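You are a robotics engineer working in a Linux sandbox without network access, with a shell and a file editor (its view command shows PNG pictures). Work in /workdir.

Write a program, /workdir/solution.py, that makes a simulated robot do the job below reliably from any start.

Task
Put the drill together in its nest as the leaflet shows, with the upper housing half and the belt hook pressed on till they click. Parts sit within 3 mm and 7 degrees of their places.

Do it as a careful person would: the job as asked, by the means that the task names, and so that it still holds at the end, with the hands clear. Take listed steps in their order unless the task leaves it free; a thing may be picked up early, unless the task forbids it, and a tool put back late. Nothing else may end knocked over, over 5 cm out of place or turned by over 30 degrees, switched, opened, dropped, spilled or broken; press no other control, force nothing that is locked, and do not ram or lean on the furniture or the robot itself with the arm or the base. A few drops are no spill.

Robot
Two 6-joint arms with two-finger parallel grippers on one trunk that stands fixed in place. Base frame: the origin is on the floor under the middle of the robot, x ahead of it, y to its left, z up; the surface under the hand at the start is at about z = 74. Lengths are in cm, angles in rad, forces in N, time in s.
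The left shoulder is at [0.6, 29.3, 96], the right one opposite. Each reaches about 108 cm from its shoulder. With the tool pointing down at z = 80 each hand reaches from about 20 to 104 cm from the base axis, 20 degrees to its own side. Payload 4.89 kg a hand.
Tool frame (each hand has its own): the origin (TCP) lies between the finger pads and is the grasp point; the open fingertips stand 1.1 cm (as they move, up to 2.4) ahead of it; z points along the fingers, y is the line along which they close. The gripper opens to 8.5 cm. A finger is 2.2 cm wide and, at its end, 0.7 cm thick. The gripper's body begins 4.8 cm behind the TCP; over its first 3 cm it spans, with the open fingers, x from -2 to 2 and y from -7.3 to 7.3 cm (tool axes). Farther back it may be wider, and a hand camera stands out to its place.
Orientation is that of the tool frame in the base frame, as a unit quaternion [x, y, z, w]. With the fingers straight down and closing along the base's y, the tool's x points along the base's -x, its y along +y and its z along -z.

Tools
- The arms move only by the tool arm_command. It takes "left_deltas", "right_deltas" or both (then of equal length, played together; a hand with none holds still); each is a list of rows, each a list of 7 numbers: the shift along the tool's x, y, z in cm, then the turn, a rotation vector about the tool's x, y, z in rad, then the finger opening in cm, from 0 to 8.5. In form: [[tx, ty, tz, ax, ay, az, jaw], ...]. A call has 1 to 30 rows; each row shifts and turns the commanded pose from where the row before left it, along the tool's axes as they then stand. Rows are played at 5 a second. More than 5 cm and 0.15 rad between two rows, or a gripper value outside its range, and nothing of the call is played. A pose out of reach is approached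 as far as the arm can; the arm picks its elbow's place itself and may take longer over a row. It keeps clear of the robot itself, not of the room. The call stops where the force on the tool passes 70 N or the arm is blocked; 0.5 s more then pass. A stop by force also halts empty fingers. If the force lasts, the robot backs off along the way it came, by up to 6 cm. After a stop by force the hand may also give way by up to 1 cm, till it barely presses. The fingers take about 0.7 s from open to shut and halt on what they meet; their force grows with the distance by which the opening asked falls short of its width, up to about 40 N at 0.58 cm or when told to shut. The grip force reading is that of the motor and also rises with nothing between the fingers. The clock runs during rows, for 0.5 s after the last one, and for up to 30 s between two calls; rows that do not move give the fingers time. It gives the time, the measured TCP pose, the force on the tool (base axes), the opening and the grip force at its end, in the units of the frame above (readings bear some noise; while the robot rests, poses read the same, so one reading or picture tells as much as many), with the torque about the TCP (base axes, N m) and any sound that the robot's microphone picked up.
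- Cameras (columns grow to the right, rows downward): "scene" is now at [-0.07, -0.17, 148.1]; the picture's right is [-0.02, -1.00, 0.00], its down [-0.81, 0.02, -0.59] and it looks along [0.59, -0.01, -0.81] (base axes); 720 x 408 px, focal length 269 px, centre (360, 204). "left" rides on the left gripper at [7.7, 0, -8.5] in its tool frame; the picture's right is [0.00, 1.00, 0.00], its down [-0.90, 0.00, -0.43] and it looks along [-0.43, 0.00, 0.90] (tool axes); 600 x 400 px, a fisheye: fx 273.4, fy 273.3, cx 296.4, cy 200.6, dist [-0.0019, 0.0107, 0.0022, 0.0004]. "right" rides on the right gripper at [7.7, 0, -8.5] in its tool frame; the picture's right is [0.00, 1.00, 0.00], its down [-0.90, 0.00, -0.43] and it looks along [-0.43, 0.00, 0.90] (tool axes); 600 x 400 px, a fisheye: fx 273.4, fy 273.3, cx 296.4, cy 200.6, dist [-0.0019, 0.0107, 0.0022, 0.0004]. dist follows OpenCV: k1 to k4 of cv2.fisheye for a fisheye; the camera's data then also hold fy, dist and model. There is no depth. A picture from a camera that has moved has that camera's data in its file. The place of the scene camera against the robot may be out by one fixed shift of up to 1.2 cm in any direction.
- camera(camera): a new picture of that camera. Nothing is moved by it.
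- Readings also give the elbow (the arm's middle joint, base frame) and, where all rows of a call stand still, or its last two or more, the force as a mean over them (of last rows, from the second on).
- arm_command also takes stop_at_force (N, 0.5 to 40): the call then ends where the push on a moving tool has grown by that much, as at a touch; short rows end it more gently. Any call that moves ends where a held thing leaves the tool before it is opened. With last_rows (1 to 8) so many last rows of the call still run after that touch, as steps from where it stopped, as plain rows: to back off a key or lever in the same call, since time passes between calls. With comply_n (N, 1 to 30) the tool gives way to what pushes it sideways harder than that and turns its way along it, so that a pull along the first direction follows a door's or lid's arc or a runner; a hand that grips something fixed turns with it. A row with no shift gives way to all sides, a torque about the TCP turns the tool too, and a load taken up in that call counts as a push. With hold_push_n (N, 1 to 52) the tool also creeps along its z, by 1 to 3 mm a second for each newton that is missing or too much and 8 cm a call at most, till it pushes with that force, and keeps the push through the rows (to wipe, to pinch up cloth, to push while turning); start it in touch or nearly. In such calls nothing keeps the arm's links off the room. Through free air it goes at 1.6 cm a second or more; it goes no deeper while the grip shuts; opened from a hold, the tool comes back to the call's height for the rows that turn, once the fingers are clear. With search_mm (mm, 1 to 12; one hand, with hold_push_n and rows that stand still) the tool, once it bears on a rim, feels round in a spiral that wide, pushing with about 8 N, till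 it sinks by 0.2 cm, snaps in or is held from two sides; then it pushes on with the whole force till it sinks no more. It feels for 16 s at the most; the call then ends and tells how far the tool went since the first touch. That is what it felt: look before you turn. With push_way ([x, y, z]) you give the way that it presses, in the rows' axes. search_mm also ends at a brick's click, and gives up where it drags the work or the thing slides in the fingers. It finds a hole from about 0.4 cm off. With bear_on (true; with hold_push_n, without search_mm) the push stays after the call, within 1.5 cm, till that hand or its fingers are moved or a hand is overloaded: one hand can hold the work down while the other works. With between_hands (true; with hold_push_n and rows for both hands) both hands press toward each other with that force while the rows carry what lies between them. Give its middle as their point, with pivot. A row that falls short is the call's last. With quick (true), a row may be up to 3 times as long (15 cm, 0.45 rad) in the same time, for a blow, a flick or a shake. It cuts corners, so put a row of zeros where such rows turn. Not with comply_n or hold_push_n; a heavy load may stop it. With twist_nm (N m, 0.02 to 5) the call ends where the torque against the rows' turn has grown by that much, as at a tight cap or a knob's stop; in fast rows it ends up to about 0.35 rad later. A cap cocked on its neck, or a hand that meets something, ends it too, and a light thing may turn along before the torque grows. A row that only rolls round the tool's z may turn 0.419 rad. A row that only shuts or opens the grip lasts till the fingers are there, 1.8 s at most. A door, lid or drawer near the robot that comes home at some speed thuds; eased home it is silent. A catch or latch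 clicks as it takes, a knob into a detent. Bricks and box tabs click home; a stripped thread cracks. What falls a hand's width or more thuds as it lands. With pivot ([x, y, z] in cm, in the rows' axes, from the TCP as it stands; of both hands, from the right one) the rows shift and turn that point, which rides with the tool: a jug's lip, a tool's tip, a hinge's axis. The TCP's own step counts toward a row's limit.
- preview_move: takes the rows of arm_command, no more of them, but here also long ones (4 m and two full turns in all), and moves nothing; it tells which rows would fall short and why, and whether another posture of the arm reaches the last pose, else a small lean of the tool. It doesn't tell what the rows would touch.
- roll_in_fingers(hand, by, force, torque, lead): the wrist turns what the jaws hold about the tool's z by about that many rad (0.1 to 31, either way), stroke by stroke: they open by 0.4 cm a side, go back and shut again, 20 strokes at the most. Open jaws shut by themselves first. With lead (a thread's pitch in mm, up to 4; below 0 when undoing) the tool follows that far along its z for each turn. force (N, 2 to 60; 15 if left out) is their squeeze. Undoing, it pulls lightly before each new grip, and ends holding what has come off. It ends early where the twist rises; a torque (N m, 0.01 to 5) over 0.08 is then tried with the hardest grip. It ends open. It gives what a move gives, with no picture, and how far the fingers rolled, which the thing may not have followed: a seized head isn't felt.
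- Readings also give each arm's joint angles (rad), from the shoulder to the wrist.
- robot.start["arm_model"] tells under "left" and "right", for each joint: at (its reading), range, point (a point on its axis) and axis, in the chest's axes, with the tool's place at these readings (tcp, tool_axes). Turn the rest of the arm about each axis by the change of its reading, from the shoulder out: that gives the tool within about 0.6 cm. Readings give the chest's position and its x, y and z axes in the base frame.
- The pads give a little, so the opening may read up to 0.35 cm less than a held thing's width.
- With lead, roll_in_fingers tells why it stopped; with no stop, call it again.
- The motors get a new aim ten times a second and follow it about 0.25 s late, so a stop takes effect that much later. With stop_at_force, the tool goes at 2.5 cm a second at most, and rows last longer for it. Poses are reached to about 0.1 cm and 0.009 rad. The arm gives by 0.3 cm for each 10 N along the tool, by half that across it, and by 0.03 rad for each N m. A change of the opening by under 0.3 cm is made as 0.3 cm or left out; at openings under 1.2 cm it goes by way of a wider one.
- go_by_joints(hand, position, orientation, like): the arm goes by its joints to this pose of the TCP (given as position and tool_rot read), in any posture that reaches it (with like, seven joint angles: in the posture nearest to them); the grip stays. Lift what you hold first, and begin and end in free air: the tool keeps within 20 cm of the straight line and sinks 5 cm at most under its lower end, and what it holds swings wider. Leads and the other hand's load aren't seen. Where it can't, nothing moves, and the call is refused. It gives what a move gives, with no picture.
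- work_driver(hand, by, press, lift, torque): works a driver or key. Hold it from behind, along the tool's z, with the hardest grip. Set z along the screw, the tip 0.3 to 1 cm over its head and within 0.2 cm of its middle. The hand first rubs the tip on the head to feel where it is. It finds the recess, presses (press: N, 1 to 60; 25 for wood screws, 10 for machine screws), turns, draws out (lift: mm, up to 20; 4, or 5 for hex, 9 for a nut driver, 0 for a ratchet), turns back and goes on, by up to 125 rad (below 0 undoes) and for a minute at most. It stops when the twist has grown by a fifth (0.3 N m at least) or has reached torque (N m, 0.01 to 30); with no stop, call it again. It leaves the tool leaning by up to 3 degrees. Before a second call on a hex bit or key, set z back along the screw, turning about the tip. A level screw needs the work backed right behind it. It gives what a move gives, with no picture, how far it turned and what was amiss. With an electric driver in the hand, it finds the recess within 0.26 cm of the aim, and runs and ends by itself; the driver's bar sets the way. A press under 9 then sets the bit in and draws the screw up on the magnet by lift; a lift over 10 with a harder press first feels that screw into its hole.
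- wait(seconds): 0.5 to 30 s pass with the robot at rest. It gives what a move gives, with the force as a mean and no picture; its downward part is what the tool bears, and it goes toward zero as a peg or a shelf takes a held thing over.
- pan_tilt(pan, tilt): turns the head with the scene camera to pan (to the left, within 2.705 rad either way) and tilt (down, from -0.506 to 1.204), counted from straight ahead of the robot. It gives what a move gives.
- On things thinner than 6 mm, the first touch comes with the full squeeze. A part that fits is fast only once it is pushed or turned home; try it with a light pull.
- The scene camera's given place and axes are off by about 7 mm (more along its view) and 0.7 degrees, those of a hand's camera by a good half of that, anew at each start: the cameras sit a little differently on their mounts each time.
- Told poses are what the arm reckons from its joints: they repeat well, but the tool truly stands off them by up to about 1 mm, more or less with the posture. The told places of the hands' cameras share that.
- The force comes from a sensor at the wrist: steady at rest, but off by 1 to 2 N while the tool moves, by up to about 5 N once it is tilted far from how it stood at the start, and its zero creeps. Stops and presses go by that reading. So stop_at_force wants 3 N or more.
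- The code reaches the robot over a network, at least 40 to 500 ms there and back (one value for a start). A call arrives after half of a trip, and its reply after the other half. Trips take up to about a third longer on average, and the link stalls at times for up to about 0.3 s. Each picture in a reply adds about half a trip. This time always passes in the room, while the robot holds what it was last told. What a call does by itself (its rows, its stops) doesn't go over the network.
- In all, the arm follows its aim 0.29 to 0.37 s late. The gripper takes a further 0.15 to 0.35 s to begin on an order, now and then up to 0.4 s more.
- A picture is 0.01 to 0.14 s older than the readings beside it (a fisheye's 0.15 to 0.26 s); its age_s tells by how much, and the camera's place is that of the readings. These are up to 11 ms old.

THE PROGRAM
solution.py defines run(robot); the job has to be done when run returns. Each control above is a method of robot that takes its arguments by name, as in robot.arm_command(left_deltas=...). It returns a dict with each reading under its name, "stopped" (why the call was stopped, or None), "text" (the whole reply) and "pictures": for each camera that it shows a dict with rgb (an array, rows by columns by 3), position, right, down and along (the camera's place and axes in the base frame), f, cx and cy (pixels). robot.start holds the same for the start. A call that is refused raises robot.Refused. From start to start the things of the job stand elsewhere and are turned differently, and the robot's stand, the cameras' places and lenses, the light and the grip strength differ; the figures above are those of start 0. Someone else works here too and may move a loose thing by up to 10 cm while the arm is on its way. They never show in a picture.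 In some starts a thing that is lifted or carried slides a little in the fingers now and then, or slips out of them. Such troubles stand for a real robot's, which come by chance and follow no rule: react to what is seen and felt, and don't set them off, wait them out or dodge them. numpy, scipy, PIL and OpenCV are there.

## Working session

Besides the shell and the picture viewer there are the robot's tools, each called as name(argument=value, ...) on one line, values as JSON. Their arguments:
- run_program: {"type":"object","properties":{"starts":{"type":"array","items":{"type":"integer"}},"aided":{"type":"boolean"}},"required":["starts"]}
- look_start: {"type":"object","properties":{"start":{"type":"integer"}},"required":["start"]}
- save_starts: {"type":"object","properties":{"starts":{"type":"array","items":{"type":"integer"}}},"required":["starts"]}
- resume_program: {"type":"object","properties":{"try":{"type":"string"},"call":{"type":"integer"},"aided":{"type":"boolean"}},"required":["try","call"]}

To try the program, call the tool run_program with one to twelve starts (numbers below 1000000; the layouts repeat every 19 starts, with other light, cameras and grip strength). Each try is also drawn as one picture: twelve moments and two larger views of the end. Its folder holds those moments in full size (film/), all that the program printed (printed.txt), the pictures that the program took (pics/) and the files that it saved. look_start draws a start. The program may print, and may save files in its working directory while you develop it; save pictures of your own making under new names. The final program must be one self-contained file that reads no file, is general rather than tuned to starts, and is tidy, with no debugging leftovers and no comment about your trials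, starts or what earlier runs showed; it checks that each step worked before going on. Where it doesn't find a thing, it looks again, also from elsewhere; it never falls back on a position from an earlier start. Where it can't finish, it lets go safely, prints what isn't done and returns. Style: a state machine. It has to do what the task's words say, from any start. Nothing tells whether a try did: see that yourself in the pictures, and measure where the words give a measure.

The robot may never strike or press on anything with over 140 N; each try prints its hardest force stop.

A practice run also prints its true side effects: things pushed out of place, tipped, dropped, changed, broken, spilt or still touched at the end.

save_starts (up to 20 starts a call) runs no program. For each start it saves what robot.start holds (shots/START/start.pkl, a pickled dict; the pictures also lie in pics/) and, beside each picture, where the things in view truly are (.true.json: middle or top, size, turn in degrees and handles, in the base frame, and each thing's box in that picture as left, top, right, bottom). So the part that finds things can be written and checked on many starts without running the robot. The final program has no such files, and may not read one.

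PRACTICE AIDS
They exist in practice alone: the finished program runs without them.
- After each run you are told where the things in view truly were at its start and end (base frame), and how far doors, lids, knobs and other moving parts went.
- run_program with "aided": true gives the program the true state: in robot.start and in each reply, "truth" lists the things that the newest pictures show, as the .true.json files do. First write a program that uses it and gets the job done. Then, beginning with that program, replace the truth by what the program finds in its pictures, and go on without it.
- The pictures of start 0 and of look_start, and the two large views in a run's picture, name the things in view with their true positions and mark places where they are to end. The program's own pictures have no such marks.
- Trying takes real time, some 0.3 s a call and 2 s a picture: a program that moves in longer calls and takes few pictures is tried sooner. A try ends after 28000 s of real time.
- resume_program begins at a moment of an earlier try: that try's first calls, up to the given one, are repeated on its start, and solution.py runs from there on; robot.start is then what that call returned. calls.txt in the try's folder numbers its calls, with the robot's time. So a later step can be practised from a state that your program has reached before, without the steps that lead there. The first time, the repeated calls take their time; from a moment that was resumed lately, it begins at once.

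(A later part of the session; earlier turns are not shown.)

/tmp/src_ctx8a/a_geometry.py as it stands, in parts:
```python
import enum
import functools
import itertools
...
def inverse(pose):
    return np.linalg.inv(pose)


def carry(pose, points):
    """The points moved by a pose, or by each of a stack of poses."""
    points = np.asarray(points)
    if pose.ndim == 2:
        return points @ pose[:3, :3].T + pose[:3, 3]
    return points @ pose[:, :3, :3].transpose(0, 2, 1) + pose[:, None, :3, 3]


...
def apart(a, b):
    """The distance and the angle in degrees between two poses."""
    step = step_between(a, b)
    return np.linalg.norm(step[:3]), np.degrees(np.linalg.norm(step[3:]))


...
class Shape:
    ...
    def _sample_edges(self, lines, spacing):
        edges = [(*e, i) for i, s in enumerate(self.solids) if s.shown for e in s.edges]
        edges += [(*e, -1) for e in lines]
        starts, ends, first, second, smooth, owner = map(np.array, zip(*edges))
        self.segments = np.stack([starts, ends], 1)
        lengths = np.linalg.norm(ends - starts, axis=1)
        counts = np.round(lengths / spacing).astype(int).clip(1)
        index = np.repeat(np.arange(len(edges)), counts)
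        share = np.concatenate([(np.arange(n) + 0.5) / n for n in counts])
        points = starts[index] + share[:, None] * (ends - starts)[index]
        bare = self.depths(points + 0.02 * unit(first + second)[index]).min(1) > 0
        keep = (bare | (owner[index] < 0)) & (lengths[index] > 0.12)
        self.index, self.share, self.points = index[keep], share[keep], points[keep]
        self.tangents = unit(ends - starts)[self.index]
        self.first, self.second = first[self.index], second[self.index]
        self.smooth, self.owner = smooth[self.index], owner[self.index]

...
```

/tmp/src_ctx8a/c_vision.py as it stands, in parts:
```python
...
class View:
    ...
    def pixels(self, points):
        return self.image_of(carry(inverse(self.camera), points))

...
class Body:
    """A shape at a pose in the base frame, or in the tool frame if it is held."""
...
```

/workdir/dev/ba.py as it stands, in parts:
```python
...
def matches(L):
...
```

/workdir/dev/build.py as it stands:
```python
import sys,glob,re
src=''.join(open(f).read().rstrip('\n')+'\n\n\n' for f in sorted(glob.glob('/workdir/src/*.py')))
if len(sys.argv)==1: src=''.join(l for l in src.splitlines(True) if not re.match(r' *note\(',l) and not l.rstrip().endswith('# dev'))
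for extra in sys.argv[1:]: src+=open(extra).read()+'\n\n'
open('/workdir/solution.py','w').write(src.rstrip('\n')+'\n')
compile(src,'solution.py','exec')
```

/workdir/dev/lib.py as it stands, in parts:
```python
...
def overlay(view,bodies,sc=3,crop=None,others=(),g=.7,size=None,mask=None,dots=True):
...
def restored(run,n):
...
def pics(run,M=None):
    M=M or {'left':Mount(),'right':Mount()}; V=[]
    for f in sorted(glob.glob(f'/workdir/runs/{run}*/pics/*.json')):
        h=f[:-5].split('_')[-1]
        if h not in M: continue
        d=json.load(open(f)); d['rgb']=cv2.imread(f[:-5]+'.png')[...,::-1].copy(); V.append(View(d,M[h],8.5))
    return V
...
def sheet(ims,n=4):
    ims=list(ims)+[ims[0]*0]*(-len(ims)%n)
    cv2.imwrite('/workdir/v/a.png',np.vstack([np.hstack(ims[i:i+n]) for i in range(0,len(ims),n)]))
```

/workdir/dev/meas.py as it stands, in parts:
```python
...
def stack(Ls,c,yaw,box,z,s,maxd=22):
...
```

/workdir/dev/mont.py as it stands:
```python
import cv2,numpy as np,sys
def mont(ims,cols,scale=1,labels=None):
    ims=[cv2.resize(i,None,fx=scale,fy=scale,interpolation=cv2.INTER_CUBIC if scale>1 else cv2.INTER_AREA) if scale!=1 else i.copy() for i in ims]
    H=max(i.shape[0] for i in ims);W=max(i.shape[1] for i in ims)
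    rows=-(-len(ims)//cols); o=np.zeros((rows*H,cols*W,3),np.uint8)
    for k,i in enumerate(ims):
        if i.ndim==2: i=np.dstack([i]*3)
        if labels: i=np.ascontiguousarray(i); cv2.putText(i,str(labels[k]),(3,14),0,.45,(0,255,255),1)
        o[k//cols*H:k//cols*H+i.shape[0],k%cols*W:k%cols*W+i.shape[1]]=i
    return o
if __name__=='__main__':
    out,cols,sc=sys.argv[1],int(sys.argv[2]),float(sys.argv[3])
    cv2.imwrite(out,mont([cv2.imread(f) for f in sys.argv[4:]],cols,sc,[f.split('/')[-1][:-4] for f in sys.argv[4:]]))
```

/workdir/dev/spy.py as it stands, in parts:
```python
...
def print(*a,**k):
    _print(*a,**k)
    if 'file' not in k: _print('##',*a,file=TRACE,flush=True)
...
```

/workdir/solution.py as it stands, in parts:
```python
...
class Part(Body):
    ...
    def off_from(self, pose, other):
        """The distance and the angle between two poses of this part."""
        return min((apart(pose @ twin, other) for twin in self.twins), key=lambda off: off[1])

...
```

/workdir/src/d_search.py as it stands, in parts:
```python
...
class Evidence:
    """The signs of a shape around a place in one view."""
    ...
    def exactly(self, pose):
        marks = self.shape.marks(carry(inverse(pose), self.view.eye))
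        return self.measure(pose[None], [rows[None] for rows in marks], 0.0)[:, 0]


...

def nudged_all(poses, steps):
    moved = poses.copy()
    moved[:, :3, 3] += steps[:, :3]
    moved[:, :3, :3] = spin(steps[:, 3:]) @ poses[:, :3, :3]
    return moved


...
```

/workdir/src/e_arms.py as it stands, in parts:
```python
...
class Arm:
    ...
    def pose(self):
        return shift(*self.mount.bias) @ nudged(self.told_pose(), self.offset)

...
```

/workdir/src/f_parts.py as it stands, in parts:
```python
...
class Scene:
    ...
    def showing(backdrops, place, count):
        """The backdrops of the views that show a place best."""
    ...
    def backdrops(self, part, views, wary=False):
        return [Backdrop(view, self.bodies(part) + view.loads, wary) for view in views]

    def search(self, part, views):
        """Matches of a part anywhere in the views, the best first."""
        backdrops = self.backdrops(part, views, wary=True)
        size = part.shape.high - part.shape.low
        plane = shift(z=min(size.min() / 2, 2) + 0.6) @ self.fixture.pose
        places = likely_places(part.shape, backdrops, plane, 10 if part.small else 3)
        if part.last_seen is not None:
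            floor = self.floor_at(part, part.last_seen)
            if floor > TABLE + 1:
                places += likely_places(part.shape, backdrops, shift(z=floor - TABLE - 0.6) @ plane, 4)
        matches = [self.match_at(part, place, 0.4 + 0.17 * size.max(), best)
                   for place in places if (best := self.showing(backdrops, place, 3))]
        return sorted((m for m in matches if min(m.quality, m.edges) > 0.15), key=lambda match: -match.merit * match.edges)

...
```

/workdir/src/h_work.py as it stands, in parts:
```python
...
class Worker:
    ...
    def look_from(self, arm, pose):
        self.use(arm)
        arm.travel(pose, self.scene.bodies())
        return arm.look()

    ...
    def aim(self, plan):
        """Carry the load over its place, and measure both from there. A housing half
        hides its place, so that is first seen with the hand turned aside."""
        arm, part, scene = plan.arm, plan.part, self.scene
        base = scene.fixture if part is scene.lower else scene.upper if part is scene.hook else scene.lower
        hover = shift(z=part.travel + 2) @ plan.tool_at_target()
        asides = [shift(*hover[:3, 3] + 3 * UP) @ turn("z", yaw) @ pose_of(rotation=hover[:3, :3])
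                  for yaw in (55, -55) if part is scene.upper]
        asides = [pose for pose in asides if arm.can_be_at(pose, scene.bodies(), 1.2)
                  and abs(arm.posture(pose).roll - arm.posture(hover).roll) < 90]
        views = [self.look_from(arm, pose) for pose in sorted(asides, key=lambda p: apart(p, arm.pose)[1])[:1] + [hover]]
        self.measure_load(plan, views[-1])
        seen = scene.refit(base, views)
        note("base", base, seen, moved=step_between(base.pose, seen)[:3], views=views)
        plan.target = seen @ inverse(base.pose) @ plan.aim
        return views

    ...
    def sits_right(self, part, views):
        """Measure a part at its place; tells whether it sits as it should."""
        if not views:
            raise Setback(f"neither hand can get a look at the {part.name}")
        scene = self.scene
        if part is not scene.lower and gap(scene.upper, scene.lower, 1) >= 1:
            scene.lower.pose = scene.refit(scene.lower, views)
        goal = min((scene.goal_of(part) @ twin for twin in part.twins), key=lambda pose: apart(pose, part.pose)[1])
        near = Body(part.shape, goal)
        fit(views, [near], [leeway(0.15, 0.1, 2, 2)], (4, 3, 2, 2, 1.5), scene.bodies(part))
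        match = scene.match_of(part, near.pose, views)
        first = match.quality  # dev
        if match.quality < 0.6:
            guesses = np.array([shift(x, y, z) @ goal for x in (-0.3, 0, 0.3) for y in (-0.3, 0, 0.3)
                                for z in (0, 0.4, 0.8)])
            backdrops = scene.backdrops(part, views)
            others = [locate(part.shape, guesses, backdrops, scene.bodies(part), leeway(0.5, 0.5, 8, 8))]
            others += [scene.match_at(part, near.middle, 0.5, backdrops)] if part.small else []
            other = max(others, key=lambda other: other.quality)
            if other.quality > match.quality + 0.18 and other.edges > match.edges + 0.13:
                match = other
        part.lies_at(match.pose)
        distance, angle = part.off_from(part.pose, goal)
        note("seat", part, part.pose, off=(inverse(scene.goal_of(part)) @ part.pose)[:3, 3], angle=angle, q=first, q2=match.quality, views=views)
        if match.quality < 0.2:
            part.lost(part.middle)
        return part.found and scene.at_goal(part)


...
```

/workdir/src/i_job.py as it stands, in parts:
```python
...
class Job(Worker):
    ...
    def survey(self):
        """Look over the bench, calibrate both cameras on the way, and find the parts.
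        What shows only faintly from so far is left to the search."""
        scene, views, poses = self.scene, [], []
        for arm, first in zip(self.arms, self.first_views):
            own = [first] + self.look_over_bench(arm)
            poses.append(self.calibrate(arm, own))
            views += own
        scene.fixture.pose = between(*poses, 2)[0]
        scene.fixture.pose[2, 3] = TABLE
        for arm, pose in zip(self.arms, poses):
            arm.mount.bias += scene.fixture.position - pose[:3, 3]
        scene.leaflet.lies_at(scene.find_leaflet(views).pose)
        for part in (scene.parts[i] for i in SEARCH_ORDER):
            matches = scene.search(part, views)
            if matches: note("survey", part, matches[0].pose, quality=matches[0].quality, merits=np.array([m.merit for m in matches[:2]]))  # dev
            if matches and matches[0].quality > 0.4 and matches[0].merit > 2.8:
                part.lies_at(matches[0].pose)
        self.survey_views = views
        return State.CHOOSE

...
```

```bash
cd /workdir; dev/tr.sh 034 170
```

```text
034_start109
 18 survey motor quality=0.58 merits=[4.51 5.93] | e-t[-22.47  18.65   0.91] t16
 18 survey lamp quality=0.51 merits=[1.47 0.59] | e-t[0.16 0.1  0.04] t0
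 26 measure lamp quality=0.47 edges=0.32 share=1.00 | e-t[0.13 0.1  0.03] t0
125 in hand drive moved=[0.02 0.03 0.  ] turned=[-0.  -1.9  0.4] quality=0.48 | e-t[0.31 0.07 0.08] t12
127 in hand drive moved=[-0.01  0.01  0.  ] turned=[-0. -0.  0.] quality=0.53 | e-t[-0.01  0.31  0.05] t12
152 measure motor quality=0.52 edges=0.34 share=1.00 | e-t[ 0.14  0.1  -0.51] t16
242 measure lamp quality=0.48 edges=0.34 share=1.00 | e-t[0.09 0.12 0.03] t0
255 base lower moved=[-0.15  0.16  0.  ] | e-t[-0.08  0.24 -0.07] t0
282 in hand gear moved=[0.   0.   0.05] turned=[-0. -0.  0.] quality=0.75 | e-t[ 0.22  0.09 -0.05] t1
282 base lower moved=[ 0.07  0.25 -0.  ] | e-t[ 0.14  0.3  -0.07] t0
308 in hand reversi moved=[-0.  -0.  -0.2] turned=[ 0.  0. -0.] quality=0.44 | e-t[0.12 0.09 0.14] t1
353 pressed upper left=-0.04 clicked=True
377 touch belt left=0.36 stopped=True force=[ 0.8 -0.1  0.6]
378 pressed belt left=-0.01 clicked=True
## The drill is put together.
034_start44
 18 survey motor quality=0.52 merits=[6.25 3.93] | e-t[ 0.04 -0.28 -0.1 ] t25
136 in hand drive moved=[-0.03  0.    0.13] turned=[-0.  -0.1  0.1] quality=0.57 | e-t[0.22 0.1  0.01] t149
204 touch motor left=0.31 stopped=True force=[-0.2 -0.6 -0.6]
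205 search motor off=[-0.1  -0.22  0.14] 
352 pressed upper left=-0.01 clicked=True
381 pressed belt left=0.01 clicked=True
## The drill is put together.
034_start49
 18 survey motor quality=0.49 merits=[6.84 1.65] | e-t[-0.02  0.03 -0.03] t0
121 in hand drive moved=[ 0.  0. -0.] turned=[0. 0. 0.] quality=0.58 | e-t[-0.04  0.25 -0.01] t11
132 seat drive off=[-0.17 -0.01 -0.01] angle=0.11 q=0.56 q2=0.56 | e-t[-0.04  0.23  0.04] t10
297 seat drive off=[-0.18 -0.    0.  ] angle=0.15 q=0.49 q2=0.49 | e-t[0.   0.28 0.05] t11
323 pressed upper left=0.05 clicked=True
## TAKE: the fingers did not close on the belt hook
349 measure belt quality=-0.45 edges=0.01 share=1.00 | e-t[-5.03 -5.75  1.06] t0
373 touch belt left=0.21 stopped=True force=[-0.5  0.2  0.9]
374 pressed belt left=0.06 clicked=True
## The drill is put together.
034_start50
 18 survey motor quality=0.51 merits=[7.55 2.15] | e-t[ 0.01 -0.14 -0.02] t0
 84 relook drive distance=0.03 angle=0.18 quality=0.77 share=1.00 | e-t[ 0.05 -0.31  0.01] t86
 93 in hand drive moved=[-0.02 -0.02  0.19] turned=[ 0.  -0.6 -0.2] quality=0.39 | e-t[ 0.03 -0.28 -0.14] t85
 95 in hand drive moved=[-0.    0.01 -0.15] turned=[-0.  -1.7  0.1] quality=0.48 | e-t[-0.03  0.15 -0.02] t85
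211 in hand lamp moved=[-0.16  0.    0.1 ] turned=[-0.  0.  0.] quality=0.37 | e-t[ 0.08 -0.11 -0.22] t1
338 pressed upper left=-0.04 clicked=True
367 pressed belt left=-0.10 clicked=True
## The drill is put together.
034_start71
 18 survey motor quality=0.42 merits=[5.37 4.07] | e-t[-0.18 -0.05 -0.52] t16
 18 survey lamp quality=0.31 merits=[0.66 0.23] | e-t[-0.03 -0.04  0.03] t0
 26 measure lamp quality=0.47 edges=0.34 share=0.99 | e-t[-0.04 -0.03  0.04] t0
119 in hand drive moved=[-0.02  0.01  0.08] turned=[ 0.  0. -0.] quality=0.54 | e-t[-0.21 -0.22 -0.03] t9
180 touch motor left=0.20 stopped=True force=[-0.4 -0.2  1.5]
220 measure lamp quality=0.44 edges=0.34 share=1.00 | e-t[-0.05  0.    0.03] t0
222 relook lamp distance=0.06 angle=0.54 quality=0.47 share=1.00 | e-t[-0.05 -0.05  0.03] t0
322 pressed upper left=0.02 clicked=True
352 pressed belt left=0.02 clicked=True
## The drill is put together.
```

```bash
cd /workdir/dev && export OMP_NUM_THREADS=1 OPENBLAS_NUM_THREADS=1; grep -n "motor" ../runs/034_start109/trace.txt | cut -c1-170; cat > t51.py <<'E'
from lib import *
run='034_start109'
w=restored(run,18); sc=w.scene; part=sc.parts[3]
V=pics(run,{a.name:a.mount for a in w.arms})[:10]
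part.found=False
M=sc.search(part,V); ims=[]
B=sc.backdrops(part,V,True)
for m in M[:2]:
    place=m.pose[:3,3]; bs=sc.showing(B,place,3); print(place,carry(inverse(sc.fixture.pose),place),m.quality,m.merit,m.edges,m.share,[round(np.linalg.norm(b.view.eye-place)) for b in bs])
    ims+=[overlay(b.view,[Body(part.shape,m.pose)],crop=(place,8),size=300) for b in bs]+[np.zeros((300,300,3),np.uint8)]*(3-len(bs))
sheet(ims,3)
E
python t51.py
```

```text
9: 18 survey motor quality=0.58 merits=[4.51 5.93] | e-t[-22.47  18.65   0.91] t16
55:142 choose motor
56:152 measure motor quality=0.52 edges=0.34 share=1.00 | e-t[ 0.14  0.1  -0.51] t16
59:156 measure motor quality=0.56 edges=0.37 share=0.94 | e-t[-0.02  0.15  0.07] t16
68:178 choose motor
69:183 measure motor quality=0.65 edges=0.44 share=1.00 | e-t[0.09 0.13 0.02] t16
70:185 relook motor distance=0.02 angle=0.53 quality=0.69 share=1.00 | e-t[0.1  0.14 0.02] t16
71:191 grasp motor miss=[ 0.04 -0.02 -0.07] width=2.01 want=2.00 force=28.30
72:195 in hand motor moved=[0.   0.   0.02] turned=[-0. -0.  0.] quality=0.70 | e-t[0.07 0.12 0.1 ] t2
74:199 entry motor miss=[-0.05  0.01 -0.01]
75:200 touch motor left=0.15 stopped=True force=[0.2 0.1 1.6]
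76:208 seat motor off=[ 0.04 -0.    0.09] angle=0.68 q=0.66 q2=0.66 | e-t[0.07 0.14 0.06] t0
77:## motor controller: in place
121:326 seat motor off=[ 0.02  0.02 -0.06] angle=1.01 q=0.64 q2=0.64 | e-t[-0.01  0.08 -0.09] t0
[24.43 16.45 76.31] [ -8.34 -35.12   2.19] 0.5803518880024753 4.51276564648215 0.5371694181056897 0.02170096455840801 []
[46.83 -2.11 74.9 ] [ 10.21 -12.71   0.83] 0.4526026638596249 5.925682476590478 0.2781581306977004 0.9977916757595339 [29, 34, 35]
```

View /workdir/v/a.png

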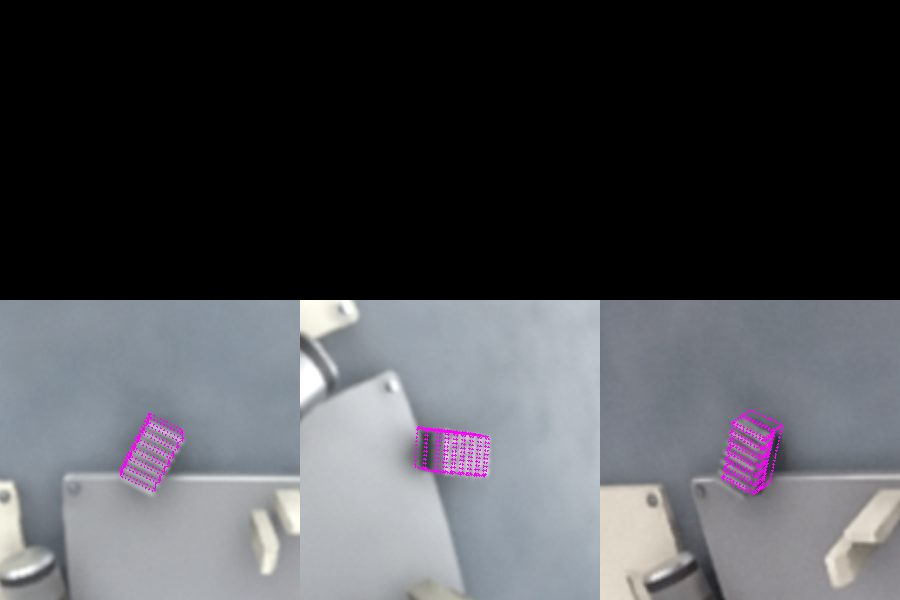

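```bash
cd /workdir/dev && export OMP_NUM_THREADS=1 OPENBLAS_NUM_THREADS=1; cat >> t51.py <<'E'
m=M[0]; place=m.pose[:3,3]; ims=[]
print(m.pose)
for b in B:
    e=Evidence(b,part.shape,place,4); s=e.exactly(m.pose)
    if s[3]>0: print(s,np.linalg.norm(b.view.eye-place),b.view.pixels(place)); ims+=[overlay(b.view,[Body(part.shape,m.pose)],crop=(place,8),size=400),overlay(b.view,[Body(part.shape,m.pose)],sc=1)[:400,:400]]
sheet(ims,2)
E
python t51.py
```

```text
[24.43 16.45 76.31] [ -8.34 -35.12   2.19] 0.5803518880024753 4.51276564648215 0.5371694181056897 0.02170096455840801 []
[46.83 -2.11 74.9 ] [ 10.21 -12.71   0.83] 0.4526026638596249 5.925682476590478 0.2781581306977004 0.9977916757595339 [29, 34, 35]
[[ 0.37  0.68  0.63 24.43]
 [ 0.89 -0.45 -0.03 16.45]
 [ 0.26  0.57 -0.78 76.31]
 [ 0.    0.    0.    1.  ]]
[ 0.03  0.08 15.89 28.57  3.47] 54.89416884773221 [593.95 170.34]
```

View /workdir/v/a.png

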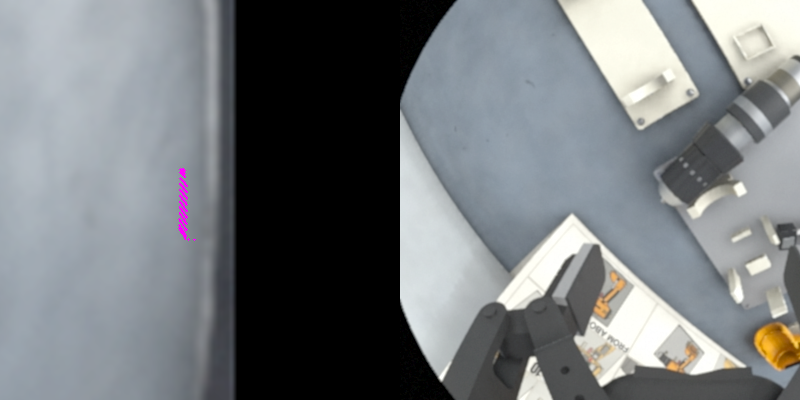

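```bash
cd /workdir && python - <<'E'
import sys; sys.path.insert(0,'dev'); from ed import *
sub('f_parts.py',"if min(m.quality, m.edges) > 0.15), key=lambda match: -match.merit * match.edges)","if min(m.quality, m.edges, m.share) > 0.15),\n                      key=lambda match: -match.merit * match.edges)")
sub('i_job.py','''            if matches and matches[0].quality > 0.4 and matches[0].merit > 2.8:
''','''            if beyond_doubt(matches):
''')
sub('d_search.py','''def nudged_all(''','''def beyond_doubt(matches):
    """Whether the first of some matches is a clear one, with no rival elsewhere."""
    if not matches:
        return False
    best = matches[0]
    rivals = [match for match in matches if apart(match.pose, best.pose)[0] > 3 and match.merit > 0.7 * best.merit]
    return best.quality > 0.4 and best.merit > 2.8 and best.share > 0.5 and not rivals


def nudged_all(''')
sub('a_geometry.py','import enum\n','''"""Puts a cordless drill together in its nest, with two arms and their hand cameras.

Models of the fixtures and the parts are fitted to the pictures. A state machine (Job, at
the end) then takes the leaflet's steps in turn, and checks each one before it goes on.
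"""

import enum
''')
E
python dev/build.py && awk 'length>120{print FILENAME": "FNR": "length}' solution.py; python - <<'E'
import ast,re,collections
src=open('/workdir/solution.py').read(); t=ast.parse(src)
words=collections.Counter(re.findall(r'[A-Za-z_]\w*',re.sub(r'""".*?"""','',src,flags=re.S)))
for n in ast.walk(t):
    if isinstance(n,(ast.FunctionDef,ast.ClassDef)) and words[n.name]<2: print('unused def',n.name)
    if isinstance(n,ast.FunctionDef):
        st={x.id for x in ast.walk(n) if isinstance(x,ast.Name) and isinstance(x.ctx,ast.Store)}|{a.arg for a in n.args.args}
        ld={x.id for x in ast.walk(n) if isinstance(x,ast.Name) and isinstance(x.ctx,ast.Load)}
        if st-ld-{'_','self'}: print(n.name,'unused',st-ld-{'_','self'})
for n in t.body:
    if isinstance(n,ast.Assign):
        for x in n.targets:
            if isinstance(x,ast.Name) and words[x.id]<2: print('unused',x.id)
at=collections.Counter(x.attr for x in ast.walk(t) if isinstance(x,ast.Attribute) and isinstance(x.ctx,ast.Load))
print({x.attr for x in ast.walk(t) if isinstance(x,ast.Attribute) and isinstance(x.ctx,ast.Store)}-set(at))
E
wc -l solution.py; grep -n "note\|dev" solution.py
```

```text
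solution.py: 1987: 121
sits_right unused {'distance', 'angle'}
unused def find_bench
unused def survey
unused def choose
unused def inspect
unused def set_aside
unused def put_in
unused def lift_out
unused def press_again
unused def check
unused def look_inside
unused def recover
unused def finish
{'segments'}
2346 solution.py
98:    """Standard deviations of a step, with the angles given in degrees."""
```

```bash
cd /workdir && sed -n 1987p solution.py && python - <<'E'
import sys; sys.path.insert(0,'dev'); from ed import *
sub('a_geometry.py',"        self.segments = np.stack([starts, ends], 1)\n","        self.segments = np.stack([starts, ends], 1)  # dev\n")
sub('h_work.py',"        distance, angle = part.off_from(part.pose, goal)\n","        distance, angle = part.off_from(part.pose, goal)  # dev\n")
sub('h_work.py','''        views = [self.look_from(arm, pose) for pose in sorted(asides, key=lambda p: apart(p, arm.pose)[1])[:1] + [hover]]
''','''        asides.sort(key=lambda pose: apart(pose, arm.pose)[1])
        views = [self.look_from(arm, pose) for pose in asides[:1] + [hover]]
''')
E
python dev/build.py dev/spy.py dev/xp.py
```

```text
        views = [self.look_from(arm, pose) for pose in sorted(asides, key=lambda p: apart(p, arm.pose)[1])[:1] + [hover]]
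```

run_program(starts=[60,61,62,65,72], aided=true)

```text
start 60: the program ran to its end; ended at 1193 s after 485 calls; force stops 0; side effects: none; picture: runs/035_start60/film.png
truly, at the start (base frame, cm): lower housing half middle [74.4, 28.0, 76.3], turned -90.0 degrees; drive unit middle [71.3, -6.3, 77.3], turned 88.0 degrees; speed trigger middle [55.1, -0.4, 74.9], turned -175.0 degrees; motor controller middle [53.7, -14.5, 74.9], turned -100.0 degrees; terminal block middle [86.9, -8.6, 75.4], turned -138.0 degrees; lamp module middle [85.4, -18.5, 75.5], turned 64.0 degrees; gear selector middle [64.3, -12.0, 75.5], turned -174.0 degrees; reversing bar middle [66.5, -33.5, 77.4], turned -90.0 degrees; upper housing half middle [71.2, 52.8, 76.3], turned -75.0 degrees; belt hook middle [88.6, 13.3, 74.7], turned -20.0 degrees
truly, at the end (base frame, cm): lower housing half middle [75.0, 8.7, 77.1], turned -91.0 degrees; drive unit middle [81.8, 3.4, 78.8], turned -90.0 degrees; speed trigger middle [76.6, 8.3, 78.8], turned -91.0 degrees; terminal block middle [66.3, 9.4, 78.8], turned -91.0 degrees; reversing bar middle [78.9, 9.1, 78.8], turned -91.0 degrees; upper housing half middle [74.9, 8.7, 81.2], turned -91.0 degrees; belt hook middle [68.2, 8.9, 83.5], turned -91.0 degrees
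TAKE: the lower housing half did not come up
lower housing half: in place
drive unit: in place
PUT_IN: the left arm did not arrive: stopped in row 5 (left hand): the held thing left the tool; the commanded pose is now the measured one
speed trigger: in place
motor controller: in place
terminal block: in place
lamp module: in place
TAKE: the gear selector did not come up
PUT_IN: the left arm did not arrive: stopped in row 4 (left hand): the held thing left the tool; the commanded pose is now the measured one
gear selector: in place
reversing bar: in place
upper housing half: in place
belt hook: in place
The drill is put together.

start 61: the program ran to its end; ended at 865 s after 358 calls; force stops 0; side effects: none; picture: runs/035_start61/film.png
truly, at the start (base frame, cm): lower housing half middle [73.9, 13.9, 75.9], turned -88.0 degrees; drive unit middle [64.4, -11.1, 76.7], turned 154.0 degrees; speed trigger middle [66.7, -31.4, 75.1], turned 128.0 degrees; motor controller middle [80.3, -4.9, 75.7], turned 105.0 degrees; terminal block middle [71.2, -51.6, 75.4], turned -163.0 degrees; lamp module middle [79.1, 3.6, 75.7], turned -37.0 degrees; gear selector middle [88.2, -32.0, 75.5], turned -162.0 degrees; reversing bar middle [71.5, -43.5, 77.4], turned -90.0 degrees; upper housing half middle [92.4, 40.8, 76.3], turned 5.0 degrees; belt hook middle [88.1, 24.9, 74.7], turned 88.0 degrees
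truly, at the end (base frame, cm): lower housing half middle [80.0, -1.2, 77.1], turned -90.0 degrees; drive unit middle [86.9, -6.5, 78.8], turned -90.0 degrees; speed trigger middle [81.7, -1.6, 78.8], turned -90.0 degrees; terminal block middle [71.3, -0.6, 78.8], turned -90.0 degrees; upper housing half middle [79.9, -1.2, 81.1], turned -90.0 degrees; belt hook middle [73.2, -1.2, 83.5], turned -90.0 degrees
lower housing half: in place
drive unit: in place
speed trigger: in place
motor controller: in place
terminal block: in place
lamp module: in place
gear selector: in place
reversing bar: in place
upper housing half: in place
belt hook: in place
The drill is put together.

start 62: the program ran to its end; ended at 866 s after 349 calls; force stops 0; side effects: none; picture: runs/035_start62/film.png
truly, at the start (base frame, cm): lower housing half middle [63.8, 18.8, 76.2], turned -177.0 degrees; drive unit middle [87.0, -27.8, 77.6], turned -90.0 degrees; speed trigger middle [60.0, -37.8, 74.9], turned -16.0 degrees; motor controller middle [87.7, -4.9, 75.7], turned -127.0 degrees; terminal block middle [47.9, -18.0, 75.4], turned -30.0 degrees; lamp module middle [82.6, -43.6, 74.9], turned 34.0 degrees; gear selector middle [76.2, -11.9, 75.7], turned 131.0 degrees; reversing bar middle [71.5, -38.5, 77.4], turned -90.0 degrees; upper housing half middle [85.9, 43.2, 76.3], turned 13.0 degrees; belt hook middle [64.3, 4.0, 74.7], turned -61.0 degrees
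truly, at the end (base frame, cm): lower housing half middle [80.0, 3.8, 77.1], turned -90.0 degrees; drive unit middle [86.8, -1.4, 78.8], turned -90.0 degrees; speed trigger middle [81.7, 3.3, 78.8], turned -90.0 degrees; terminal block middle [71.3, 4.3, 78.8], turned -90.0 degrees; reversing bar middle [84.0, 4.2, 78.8], turned -90.0 degrees; upper housing half middle [79.9, 3.8, 81.1], turned -90.0 degrees; belt hook middle [73.2, 3.8, 83.5], turned -89.0 degrees
lower housing half: in place
drive unit: in place
PUT_IN: there is no room to put the speed trigger down
speed trigger: in place
motor controller: in place
terminal block: in place
lamp module: in place
gear selector: in place
reversing bar: in place
upper housing half: in place
belt hook: in place
The drill is put together.

start 65: the program ran to its end; ended at 717 s after 316 calls; force stops 0; side effects: none; picture: runs/035_start65/film.png
truly, at the start (base frame, cm): lower housing half middle [74.4, 28.0, 76.3], turned -90.0 degrees; drive unit middle [91.2, -22.8, 76.5], turned 0.0 degrees; speed trigger middle [52.0, -3.3, 74.9], turned 59.0 degrees; motor controller middle [57.5, -1.6, 74.9], turned -13.0 degrees; terminal block middle [88.4, -11.3, 75.4], turned -103.0 degrees; lamp module middle [95.3, -17.8, 74.9], turned 136.0 degrees; gear selector middle [68.4, -16.6, 75.5], turned -176.0 degrees; reversing bar middle [66.5, -33.5, 77.4], turned -90.0 degrees; upper housing half middle [63.0, 52.3, 76.3], turned -151.0 degrees; belt hook middle [59.2, 6.8, 74.7], turned 59.0 degrees
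truly, at the end (base frame, cm): lower housing half middle [75.0, 8.8, 77.1], turned -90.0 degrees; drive unit middle [81.9, 3.6, 78.8], turned -90.0 degrees; speed trigger middle [76.6, 8.4, 78.8], turned -90.0 degrees; terminal block middle [66.2, 9.4, 78.8], turned -90.0 degrees; reversing bar middle [78.9, 9.2, 78.8], turned -87.0 degrees; upper housing half middle [74.9, 8.8, 81.1], turned -90.0 degrees; belt hook middle [68.2, 8.8, 83.5], turned -90.0 degrees
lower housing half: in place
drive unit: in place
speed trigger: in place
motor controller: in place
terminal block: in place
lamp module: in place
gear selector: in place
reversing bar: in place
upper housing half: in place
belt hook: in place
The drill is put together.

start 72: the program ran to its end; ended at 1065 s after 439 calls; force stops 0; side effects: none; picture: runs/035_start72/film.png
truly, at the start (base frame, cm): lower housing half middle [62.1, 17.4, 75.9], turned 90.0 degrees; drive unit middle [64.8, -15.6, 76.9], turned 32.0 degrees; speed trigger middle [50.5, -20.1, 75.5], turned 100.0 degrees; motor controller middle [45.7, -3.5, 75.0], turned -28.0 degrees; terminal block middle [49.9, -44.6, 74.6], turned 139.0 degrees; lamp module middle [65.4, -2.3, 75.7], turned 35.0 degrees; gear selector middle [67.5, -30.8, 75.5], turned 120.0 degrees; reversing bar middle [51.5, -38.5, 77.4], turned -90.0 degrees; upper housing half middle [69.3, 37.8, 76.3], turned -99.0 degrees; belt hook middle [47.9, 28.5, 74.7], turned 152.0 degrees; leaflet middle [89.0, 0.7, 87.3], turned -86.0 degrees
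truly, at the end (base frame, cm): lower housing half middle [60.0, 3.8, 77.1], turned -90.0 degrees; drive unit middle [66.8, -1.6, 78.7], turned -90.0 degrees; speed trigger middle [61.6, 3.4, 78.8], turned -90.0 degrees; terminal block middle [51.3, 4.4, 78.8], turned -91.0 degrees; reversing bar middle [63.9, 4.2, 78.8], turned -90.0 degrees; upper housing half middle [59.9, 3.8, 81.1], turned -90.0 degrees; belt hook middle [53.2, 3.8, 83.5], turned -90.0 degrees
lower housing half: in place
drive unit: in place
speed trigger: in place
motor controller: in place
terminal block: in place
lamp module: in place
gear selector: in place
reversing bar: in place
upper housing half: in place
belt hook: in place
The drill is put together.
```

```bash
cd /workdir; dev/tr.sh 035 170
```

```text
035_start60
 18 survey lamp quality=0.53 merits=[1.79 0.85] | e-t[ 0.09  0.01 -0.07] t0
   STOP 35 stopped in row 5 (left hand): the held thing left the tool
## TAKE: the lower housing half did not come up
 86 in hand drive moved=[-0.   -0.02  0.02] turned=[0.  0.1 0.2] quality=0.52 | e-t[-0.07 -0.25 -0.  ] t3
   STOP 114 stopped in row 5 (left hand): the held thing left the tool
## PUT_IN: the left arm did not arrive: stopped in row 5 (left hand): the held thing left the tool
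   STOP 250 stopped in row 4 (left hand): the held thing left the tool
## TAKE: the gear selector did not come up
   STOP 301 stopped in row 4 (left hand): the held thing left the tool
## PUT_IN: the left arm did not arrive: stopped in row 4 (left hand): the held thing left the tool
375 in hand reversi moved=[-0.    0.   -0.24] turned=[-0.  0.  0.] quality=0.34 | e-t[-0.12  0.04  0.21] t0
390 seat drive off=[-0.19  0.05 -0.02] angle=0.63 q=0.62 q2=0.62 | e-t[-0.06  0.16 -0.07] t3
414 touch upper left=0.87 stopped=True force=[ 0.2 -0.3  0. ]
419 in hand upper moved=[-0.02 -0.01 -0.2 ] turned=[ 0.2 -4.2  0.4] quality=0.69 | e-t[ 0.04  0.02 -0.02] t4
425 pressed upper left=0.01 clicked=True
476 pressed belt left=0.00 clicked=True
## The drill is put together.
035_start61
 18 survey motor quality=0.50 merits=[6.74] | e-t[-0.1  -0.1  -0.03] t0
320 pressed upper left=0.02 clicked=True
349 pressed belt left=-0.06 clicked=True
## The drill is put together.
035_start62
 18 survey drive quality=0.56 merits=[28.89  3.34] | e-t[ 0.09  0.33 -0.16] t1
 18 survey motor quality=0.41 merits=[4.99 1.73] | e-t[ 0.06  0.05 -0.02] t0
 29 relook motor distance=0.10 angle=0.57 quality=0.48 share=0.90 | e-t[ 0.    0.12 -0.02] t0
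 37 in hand motor moved=[-0.1  -0.   -0.16] turned=[-0. -0. -0.] quality=0.62 | e-t[0.   0.2  0.16] t0
 78 measure drive quality=0.64 edges=0.47 share=1.00 | e-t[ 0.06  0.3  -0.09] t1
 80 relook drive distance=0.07 angle=0.09 quality=0.63 share=0.97 | e-t[ 0.06  0.36 -0.09] t1
 87 in hand drive moved=[ 0.02 -0.   -0.04] turned=[-0.   0.4 -0.1] quality=0.55 | e-t[ 0.08  0.38 -0.06] t1
 89 in hand drive moved=[ 0.02 -0.   -0.01] turned=[ 0. -0. -0.] quality=0.54 | e-t[0.09 0.31 0.03] t1
114 in hand speed moved=[0.06 0.   0.17] turned=[0.  5.9 0. ] quality=0.63 | e-t[0.04 0.14 0.09] t4
## PUT_IN: there is no room to put the speed trigger down
119 touch speed left=0.24 stopped=True force=[ 1.  -0.4  1.4]
313 pressed upper left=-0.00 clicked=True
340 pressed belt left=0.03 clicked=True
## The drill is put together.
035_start65
276 pressed upper left=0.03 clicked=True
307 pressed belt left=-0.17 clicked=True
## The drill is put together.
035_start72
 18 survey gear quality=0.80 merits=[3.93] | e-t[ 0.39  0.19 -0.21] t0
 18 survey reversi quality=0.35 merits=[2.06 1.81] | e-t[-4.71 35.6  -2.19] t0
 42 in hand lamp moved=[-0.   -0.   -0.18] turned=[-0.  0.  0.] quality=0.40 | e-t[ 0.14 -0.01  0.18] t1
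 45 touch lamp left=0.23 stopped=True force=[ 0.  -0.2  1.3]
 54 measure speed quality=0.52 edges=0.42 share=0.22 | e-t[0.04 0.   0.06] t0
 63 in hand drive moved=[-0.1   0.02  1.18] turned=[ -0.  -13.1  -0.1] quality=0.54 | e-t[-0.09 -0.07 -0.2 ] t14
 65 in hand drive moved=[-0.51  0.01  1.18] turned=[ -0.  -20.3   0.1] quality=0.55 | e-t[ 0.08 -0.13 -0.22] t23
114 in hand drive moved=[-0.02  0.   -0.01] turned=[-0.  -0.4 -0.1] quality=0.54 | e-t[ 0.08 -0.28  0.01] t12
116 in hand drive moved=[0.01 0.   0.01] turned=[-0.  -1.3  0.2] quality=0.55 | e-t[0.08 0.25 0.09] t11
333 touch gear left=0.22 stopped=True force=[-0.1  0.   1. ]
401 pressed upper left=0.02 clicked=True
430 pressed belt left=-0.19 clicked=True
## The drill is put together.
```

```bash
cd /workdir; rm -rf runs/02[0-4]*/pics runs/02[0-4]*/film; df -h /workdir | tail -1
```

```text
/dev/vda        252G  6.3G   75G   8% /
```

run_program(starts=[200,201,202,203,204], aided=true)

```text
start 200: the program ran to its end; ended at 880 s after 371 calls; force stops 0; side effects: none; picture: runs/036_start200/film.png
truly, at the start (base frame, cm): lower housing half middle [79.2, 16.6, 76.4], turned 130.0 degrees; drive unit middle [58.6, -7.2, 76.6], turned -15.0 degrees; speed trigger middle [82.8, -23.2, 75.5], turned 12.0 degrees; motor controller middle [76.6, -5.6, 75.7], turned -80.0 degrees; terminal block middle [46.1, -36.1, 75.4], turned -94.0 degrees; lamp module middle [90.3, -1.7, 74.9], turned 114.0 degrees; gear selector middle [91.0, -24.6, 74.9], turned 96.0 degrees; reversing bar middle [66.5, -38.5, 77.4], turned -90.0 degrees; upper housing half middle [59.9, 39.8, 76.3], turned -63.0 degrees; belt hook middle [76.2, 35.6, 74.7], turned 131.0 degrees
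truly, at the end (base frame, cm): lower housing half middle [75.0, 3.8, 77.1], turned -90.0 degrees; drive unit middle [81.9, -1.4, 78.8], turned -90.0 degrees; speed trigger middle [76.7, 3.4, 78.8], turned -90.0 degrees; terminal block middle [66.3, 4.4, 78.8], turned 89.0 degrees; reversing bar middle [79.0, 4.2, 78.8], turned -90.0 degrees; upper housing half middle [74.9, 3.8, 81.1], turned -90.0 degrees; belt hook middle [68.2, 3.8, 83.5], turned -90.0 degrees
lower housing half: in place
drive unit: in place
speed trigger: in place
motor controller: in place
terminal block: in place
lamp module: in place
gear selector: in place
reversing bar: in place
upper housing half: in place
belt hook: in place
The drill is put together.

start 201: the program ran to its end; ended at 892 s after 376 calls; force stops 0; side effects: none; picture: runs/036_start201/film.png
truly, at the start (base frame, cm): lower housing half middle [65.2, 13.2, 76.1], turned -64.0 degrees; drive unit middle [72.1, -26.4, 77.0], turned -8.0 degrees; speed trigger middle [59.7, -14.4, 74.9], turned 100.0 degrees; motor controller middle [70.4, -1.2, 75.7], turned 10.0 degrees; terminal block middle [57.1, -27.4, 75.4], turned 130.0 degrees; lamp module middle [58.1, -8.0, 74.9], turned -148.0 degrees; gear selector middle [86.3, -6.1, 75.7], turned 41.0 degrees; reversing bar middle [66.5, -38.5, 77.4], turned -90.0 degrees; upper housing half middle [74.1, 37.3, 76.3], turned -89.0 degrees; belt hook middle [75.5, 47.7, 74.7], turned -64.0 degrees
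truly, at the end (base frame, cm): lower housing half middle [75.0, 3.7, 77.1], turned -90.0 degrees; drive unit middle [81.8, -1.5, 78.7], turned -90.0 degrees; speed trigger middle [76.6, 3.3, 78.8], turned -90.0 degrees; terminal block middle [66.2, 4.3, 78.8], turned -90.0 degrees; reversing bar middle [78.9, 4.1, 78.8], turned -90.0 degrees; upper housing half middle [74.9, 3.7, 81.1], turned -90.0 degrees; belt hook middle [68.2, 3.7, 83.5], turned -91.0 degrees
lower housing half: in place
drive unit: in place
speed trigger: in place
motor controller: in place
terminal block: in place
lamp module: in place
gear selector: in place
reversing bar: in place
upper housing half: in place
belt hook: in place
The drill is put together.

start 202: the program ran to its end; ended at 883 s after 379 calls; force stops 0; side effects: none; picture: runs/036_start202/film.png
truly, at the start (base frame, cm): lower housing half middle [55.6, 16.0, 75.9], turned -60.0 degrees; drive unit middle [47.4, -13.9, 76.5], turned 88.0 degrees; speed trigger middle [62.8, -49.1, 74.9], turned -35.0 degrees; motor controller middle [71.8, -5.3, 75.7], turned 56.0 degrees; terminal block middle [78.3, -26.1, 76.0], turned -51.0 degrees; lamp module middle [57.0, -34.6, 74.7], turned 83.0 degrees; gear selector middle [87.2, -12.7, 74.5], turned -36.0 degrees; reversing bar middle [61.5, -38.5, 77.4], turned -90.0 degrees; upper housing half middle [58.7, 39.8, 76.3], turned 90.0 degrees; belt hook middle [72.6, 29.3, 74.7], turned 11.0 degrees
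truly, at the end (base frame, cm): lower housing half middle [70.0, 3.8, 77.1], turned -90.0 degrees; drive unit middle [76.8, -1.5, 78.8], turned -90.0 degrees; speed trigger middle [71.7, 3.3, 78.8], turned -90.0 degrees; terminal block middle [61.3, 4.4, 78.8], turned 89.0 degrees; reversing bar middle [73.9, 4.2, 78.8], turned -90.0 degrees; upper housing half middle [69.9, 3.8, 81.1], turned -90.0 degrees; belt hook middle [63.2, 3.8, 83.5], turned -90.0 degrees
lower housing half: in place
drive unit: in place
speed trigger: in place
motor controller: in place
terminal block: in place
lamp module: in place
gear selector: in place
reversing bar: in place
upper housing half: in place
belt hook: in place
The drill is put together.

start 203: the program ran to its end; ended at 1091 s after 485 calls; force stops 0; side effects: none; picture: runs/036_start203/film.png
truly, at the start (base frame, cm): lower housing half middle [64.4, 18.0, 76.3], turned -90.0 degrees; drive unit middle [64.5, -15.3, 77.3], turned -36.0 degrees; speed trigger middle [78.8, 2.2, 75.3], turned -84.0 degrees; motor controller middle [52.2, -12.1, 75.4], turned 99.0 degrees; terminal block middle [60.0, -45.6, 76.0], turned -82.0 degrees; lamp module middle [68.3, -2.8, 75.7], turned -124.0 degrees; gear selector middle [41.2, -37.0, 74.9], turned 177.0 degrees; reversing bar middle [56.5, -43.5, 77.4], turned -90.0 degrees; upper housing half middle [48.6, 37.9, 76.3], turned 138.0 degrees; belt hook middle [42.8, 11.3, 74.7], turned 143.0 degrees; leaflet middle [94.0, -11.3, 87.3], turned -97.0 degrees
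truly, at the end (base frame, cm): lower housing half middle [64.9, -1.2, 77.1], turned -90.0 degrees; drive unit middle [71.8, -6.4, 78.7], turned -90.0 degrees; speed trigger middle [66.5, -1.6, 78.8], turned -90.0 degrees; terminal block middle [56.2, -0.6, 78.8], turned 90.0 degrees; reversing bar middle [68.8, -0.8, 78.8], turned -90.0 degrees; upper housing half middle [64.8, -1.2, 81.1], turned -90.0 degrees; belt hook middle [58.1, -1.2, 83.5], turned -91.0 degrees
lower housing half: in place
drive unit: in place
speed trigger: in place
motor controller: in place
terminal block: in place
lamp module: in place
gear selector: not in place yet
gear selector: in place
reversing bar: in place
upper housing half: in place
belt hook: in place
The drill is put together.

start 204: the program ran to its end; ended at 1024 s after 395 calls; force stops 0; side effects: none; picture: runs/036_start204/film.png
truly, at the start (base frame, cm): lower housing half middle [63.1, 28.3, 75.9], turned -88.0 degrees; drive unit middle [62.1, -7.2, 77.2], turned 14.0 degrees; speed trigger middle [61.0, 7.5, 75.7], turned 155.0 degrees; motor controller middle [46.9, -2.2, 75.4], turned -117.0 degrees; terminal block middle [36.7, -15.2, 75.4], turned 60.0 degrees; lamp module middle [58.4, -31.6, 75.5], turned 60.0 degrees; gear selector middle [44.0, -23.2, 74.9], turned 32.0 degrees; reversing bar middle [51.5, -33.5, 77.4], turned -90.0 degrees; upper housing half middle [52.4, 48.4, 76.3], turned -91.0 degrees; belt hook middle [40.8, 30.5, 74.7], turned 96.0 degrees; leaflet middle [90.6, 14.2, 87.3], turned -83.0 degrees
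truly, at the end (base frame, cm): lower housing half middle [59.9, 8.7, 77.1], turned -90.0 degrees; drive unit middle [66.8, 3.6, 78.7], turned -90.0 degrees; speed trigger middle [61.7, 8.4, 78.8], turned -90.0 degrees; terminal block middle [51.2, 9.4, 78.8], turned 90.0 degrees; reversing bar middle [63.9, 9.1, 78.8], turned -90.0 degrees; upper housing half middle [59.8, 8.7, 81.1], turned -90.0 degrees; belt hook middle [53.2, 8.7, 83.5], turned -90.0 degrees
lower housing half: in place
drive unit: in place
speed trigger: in place
motor controller: in place
terminal block: in place
lamp module: in place
gear selector: in place
reversing bar: in place
upper housing half: in place
TAKE: the fingers did not close on the belt hook
belt hook: in place
The drill is put together.
```

```bash
cd /workdir; dev/tr.sh 036 150 | grep -v "survey\|pressed\|in hand drive"
```

```text
036_start200
307 seat lamp off=[-0.04  0.01  0.03] angle=0.40 q=0.33 q2=0.33 | e-t[0.04 0.05 0.03] t0
## The drill is put together.
036_start201
297 touch reversi left=1.74 stopped=True force=[-0.1 -0.4 -0.2]
298 search reversi off=[ 0.07 -0.28 -0.15] 
310 seat drive off=[-0.2  -0.02 -0.09] angle=0.20 q=0.59 q2=0.59 | e-t[-0.02  0.17 -0.04] t11
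## The drill is put together.
036_start202
 27 measure motor quality=-0.22 edges=0.01 share=1.00 | e-t[-0.03 -4.61  0.81] t0
295 in hand reversi moved=[-0.   -0.    0.14] turned=[ 0. -0. -0.] quality=0.38 | e-t[ 0.07  0.04 -0.23] t1
299 touch reversi left=-0.29 stopped=False force=[ 0.1 -0.4  3.4]
## The drill is put together.
036_start203
 42 in hand lamp moved=[ 0.   -0.    0.21] turned=[-0. -0.  0.] quality=0.36 | e-t[ 0.01 -0.03 -0.09] t0
 94 in hand lower moved=[-0.01 -0.04  0.23] turned=[0.1 0.3 0.3] quality=0.66 | e-t[ 0.02 -0.02 -0.01] t1
175 in hand speed moved=[-0.06 -0.   -0.08] turned=[-0.  0.  0.] quality=0.49 | e-t[ 0.29 -0.04  0.16] t1
198 in hand speed moved=[-0.   0.   0.2] turned=[-0.  0.  0.] quality=0.53 | e-t[ 0.06  0.01 -0.18] t0
198 base lower moved=[ 0.2  -0.01 -0.  ] | e-t[ 0.2  -0.03 -0.06] t0
203 touch speed left=0.20 stopped=True force=[-0.5  1.5  0.1]
215 measure motor quality=0.54 edges=0.37 share=1.00 | e-t[-0.07 -0.06 -0.05] t18
217 relook motor distance=0.11 angle=0.25 quality=0.55 share=1.00 | e-t[-0.02 -0.15 -0.05] t18
227 in hand motor moved=[-0.13 -0.    0.65] turned=[ -0.  -12.4  -0. ] quality=0.66 | e-t[ 0.17 -0.04 -0.3 ] t12
229 touch motor left=-0.25 stopped=True force=[0.4 1.9 1.6]
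241 measure reversi quality=0.54 edges=0.22 share=0.91 | e-t[-0.04 -0.07 -0.04] t0
254 in hand termina moved=[ 0.   -0.    0.16] turned=[ 0. -0. -0.] quality=0.35 | e-t[ 0.05 -0.1  -0.16] t1
310 in hand gear moved=[-0.   -0.    0.28] turned=[-0. -0.  0.] quality=0.68 | e-t[ 0.02 -0.03 -0.09] t0
314 touch gear left=0.28 stopped=True force=[-0.2  1.5  0.8]
315 search gear off=[-0.15 -0.08 -0.16] 
323 seat gear off=[-0.04  0.24 -0.44] angle=9.93 q=0.20 q2=0.56 | e-t[ 0.18 -0.1  -0.34] t18
## gear selector: not in place yet
327 measure gear quality=0.32 edges=0.23 share=1.00 | e-t[-0.11  0.13  0.08] t18
336 measure gear quality=0.03 edges=0.07 share=0.37 | e-t[-16.28   5.35  -3.22] t18
340 measure gear quality=0.13 edges=0.09 share=0.51 | e-t[-16.77   5.53  -2.68] t18
345 measure gear quality=0.49 edges=0.37 share=0.77 | e-t[ 0.21 -0.23 -0.49] t18
349 measure gear quality=0.50 edges=0.45 share=0.87 | e-t[ 0.02 -0.08  0.04] t18
362 base lower moved=[ 0.07 -0.29 -0.  ] | e-t[ 0.13 -0.42 -0.06] t0
368 touch gear left=0.86 stopped=True force=[ 1.   0.8 -0.5]
369 search gear off=[-0.08  0.25  0.04] 
377 seat gear off=[-0.   -0.09  0.07] angle=0.70 q=0.30 q2=0.30 | e-t[ 0.17 -0.2   0.08] t8
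383 relook reversi distance=0.08 angle=0.08 quality=0.54 share=1.00 | e-t[-0.12 -0.15 -0.05] t0
394 base lower moved=[-0.27  0.06 -0.  ] | e-t[-0.08 -0.07 -0.06] t0
400 touch reversi left=1.84 stopped=True force=[ 0.1  0.7 -0.4]
401 search reversi off=[-0.22  0.    0.11] 
413 seat reversi off=[-0.06 -0.34 -0.02] angle=2.76 q=0.27 q2=0.48 | e-t[-0.12 -0.05 -0.01] t0
452 seat upper off=[-0.09 -0.1   0.19] angle=0.44 q=0.61 q2=0.61 | e-t[ 0.02 -0.06  0.07] t0
473 touch belt left=0.49 stopped=True force=[ 0.5 -0.2  1. ]
474 search belt off=[-0.18  0.23  0.12] 
## The drill is put together.
036_start204
 26 measure lamp quality=0.51 edges=0.36 share=1.00 | e-t[ 0.06 -0.    0.04] t0
134 seat drive off=[-0.21 -0.03 -0.05] angle=0.17 q=0.58 q2=0.58 | e-t[ 0.04  0.17 -0.1 ] t12
219 measure lamp quality=0.47 edges=0.35 share=1.00 | e-t[0.07 0.01 0.03] t0
287 in hand reversi moved=[ 0.   -0.    0.17] turned=[ 0. -0.  0.] quality=0.41 | e-t[ 0.11 -0.01 -0.17] t1
292 touch reversi left=-0.24 stopped=False force=[-0.7 -0.6  5.8]
304 seat drive off=[-0.19  0.01 -0.07] angle=0.24 q=0.62 q2=0.62 | e-t[ 0.05  0.21 -0.02] t12
## TAKE: the fingers did not close on the belt hook
357 measure belt quality=-0.44 edges=0.02 share=1.00 | e-t[-2.32 -5.54  0.81] t0
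384 touch belt left=0.21 stopped=True force=[1.1 0.4 0.9]
## The drill is put together.
```

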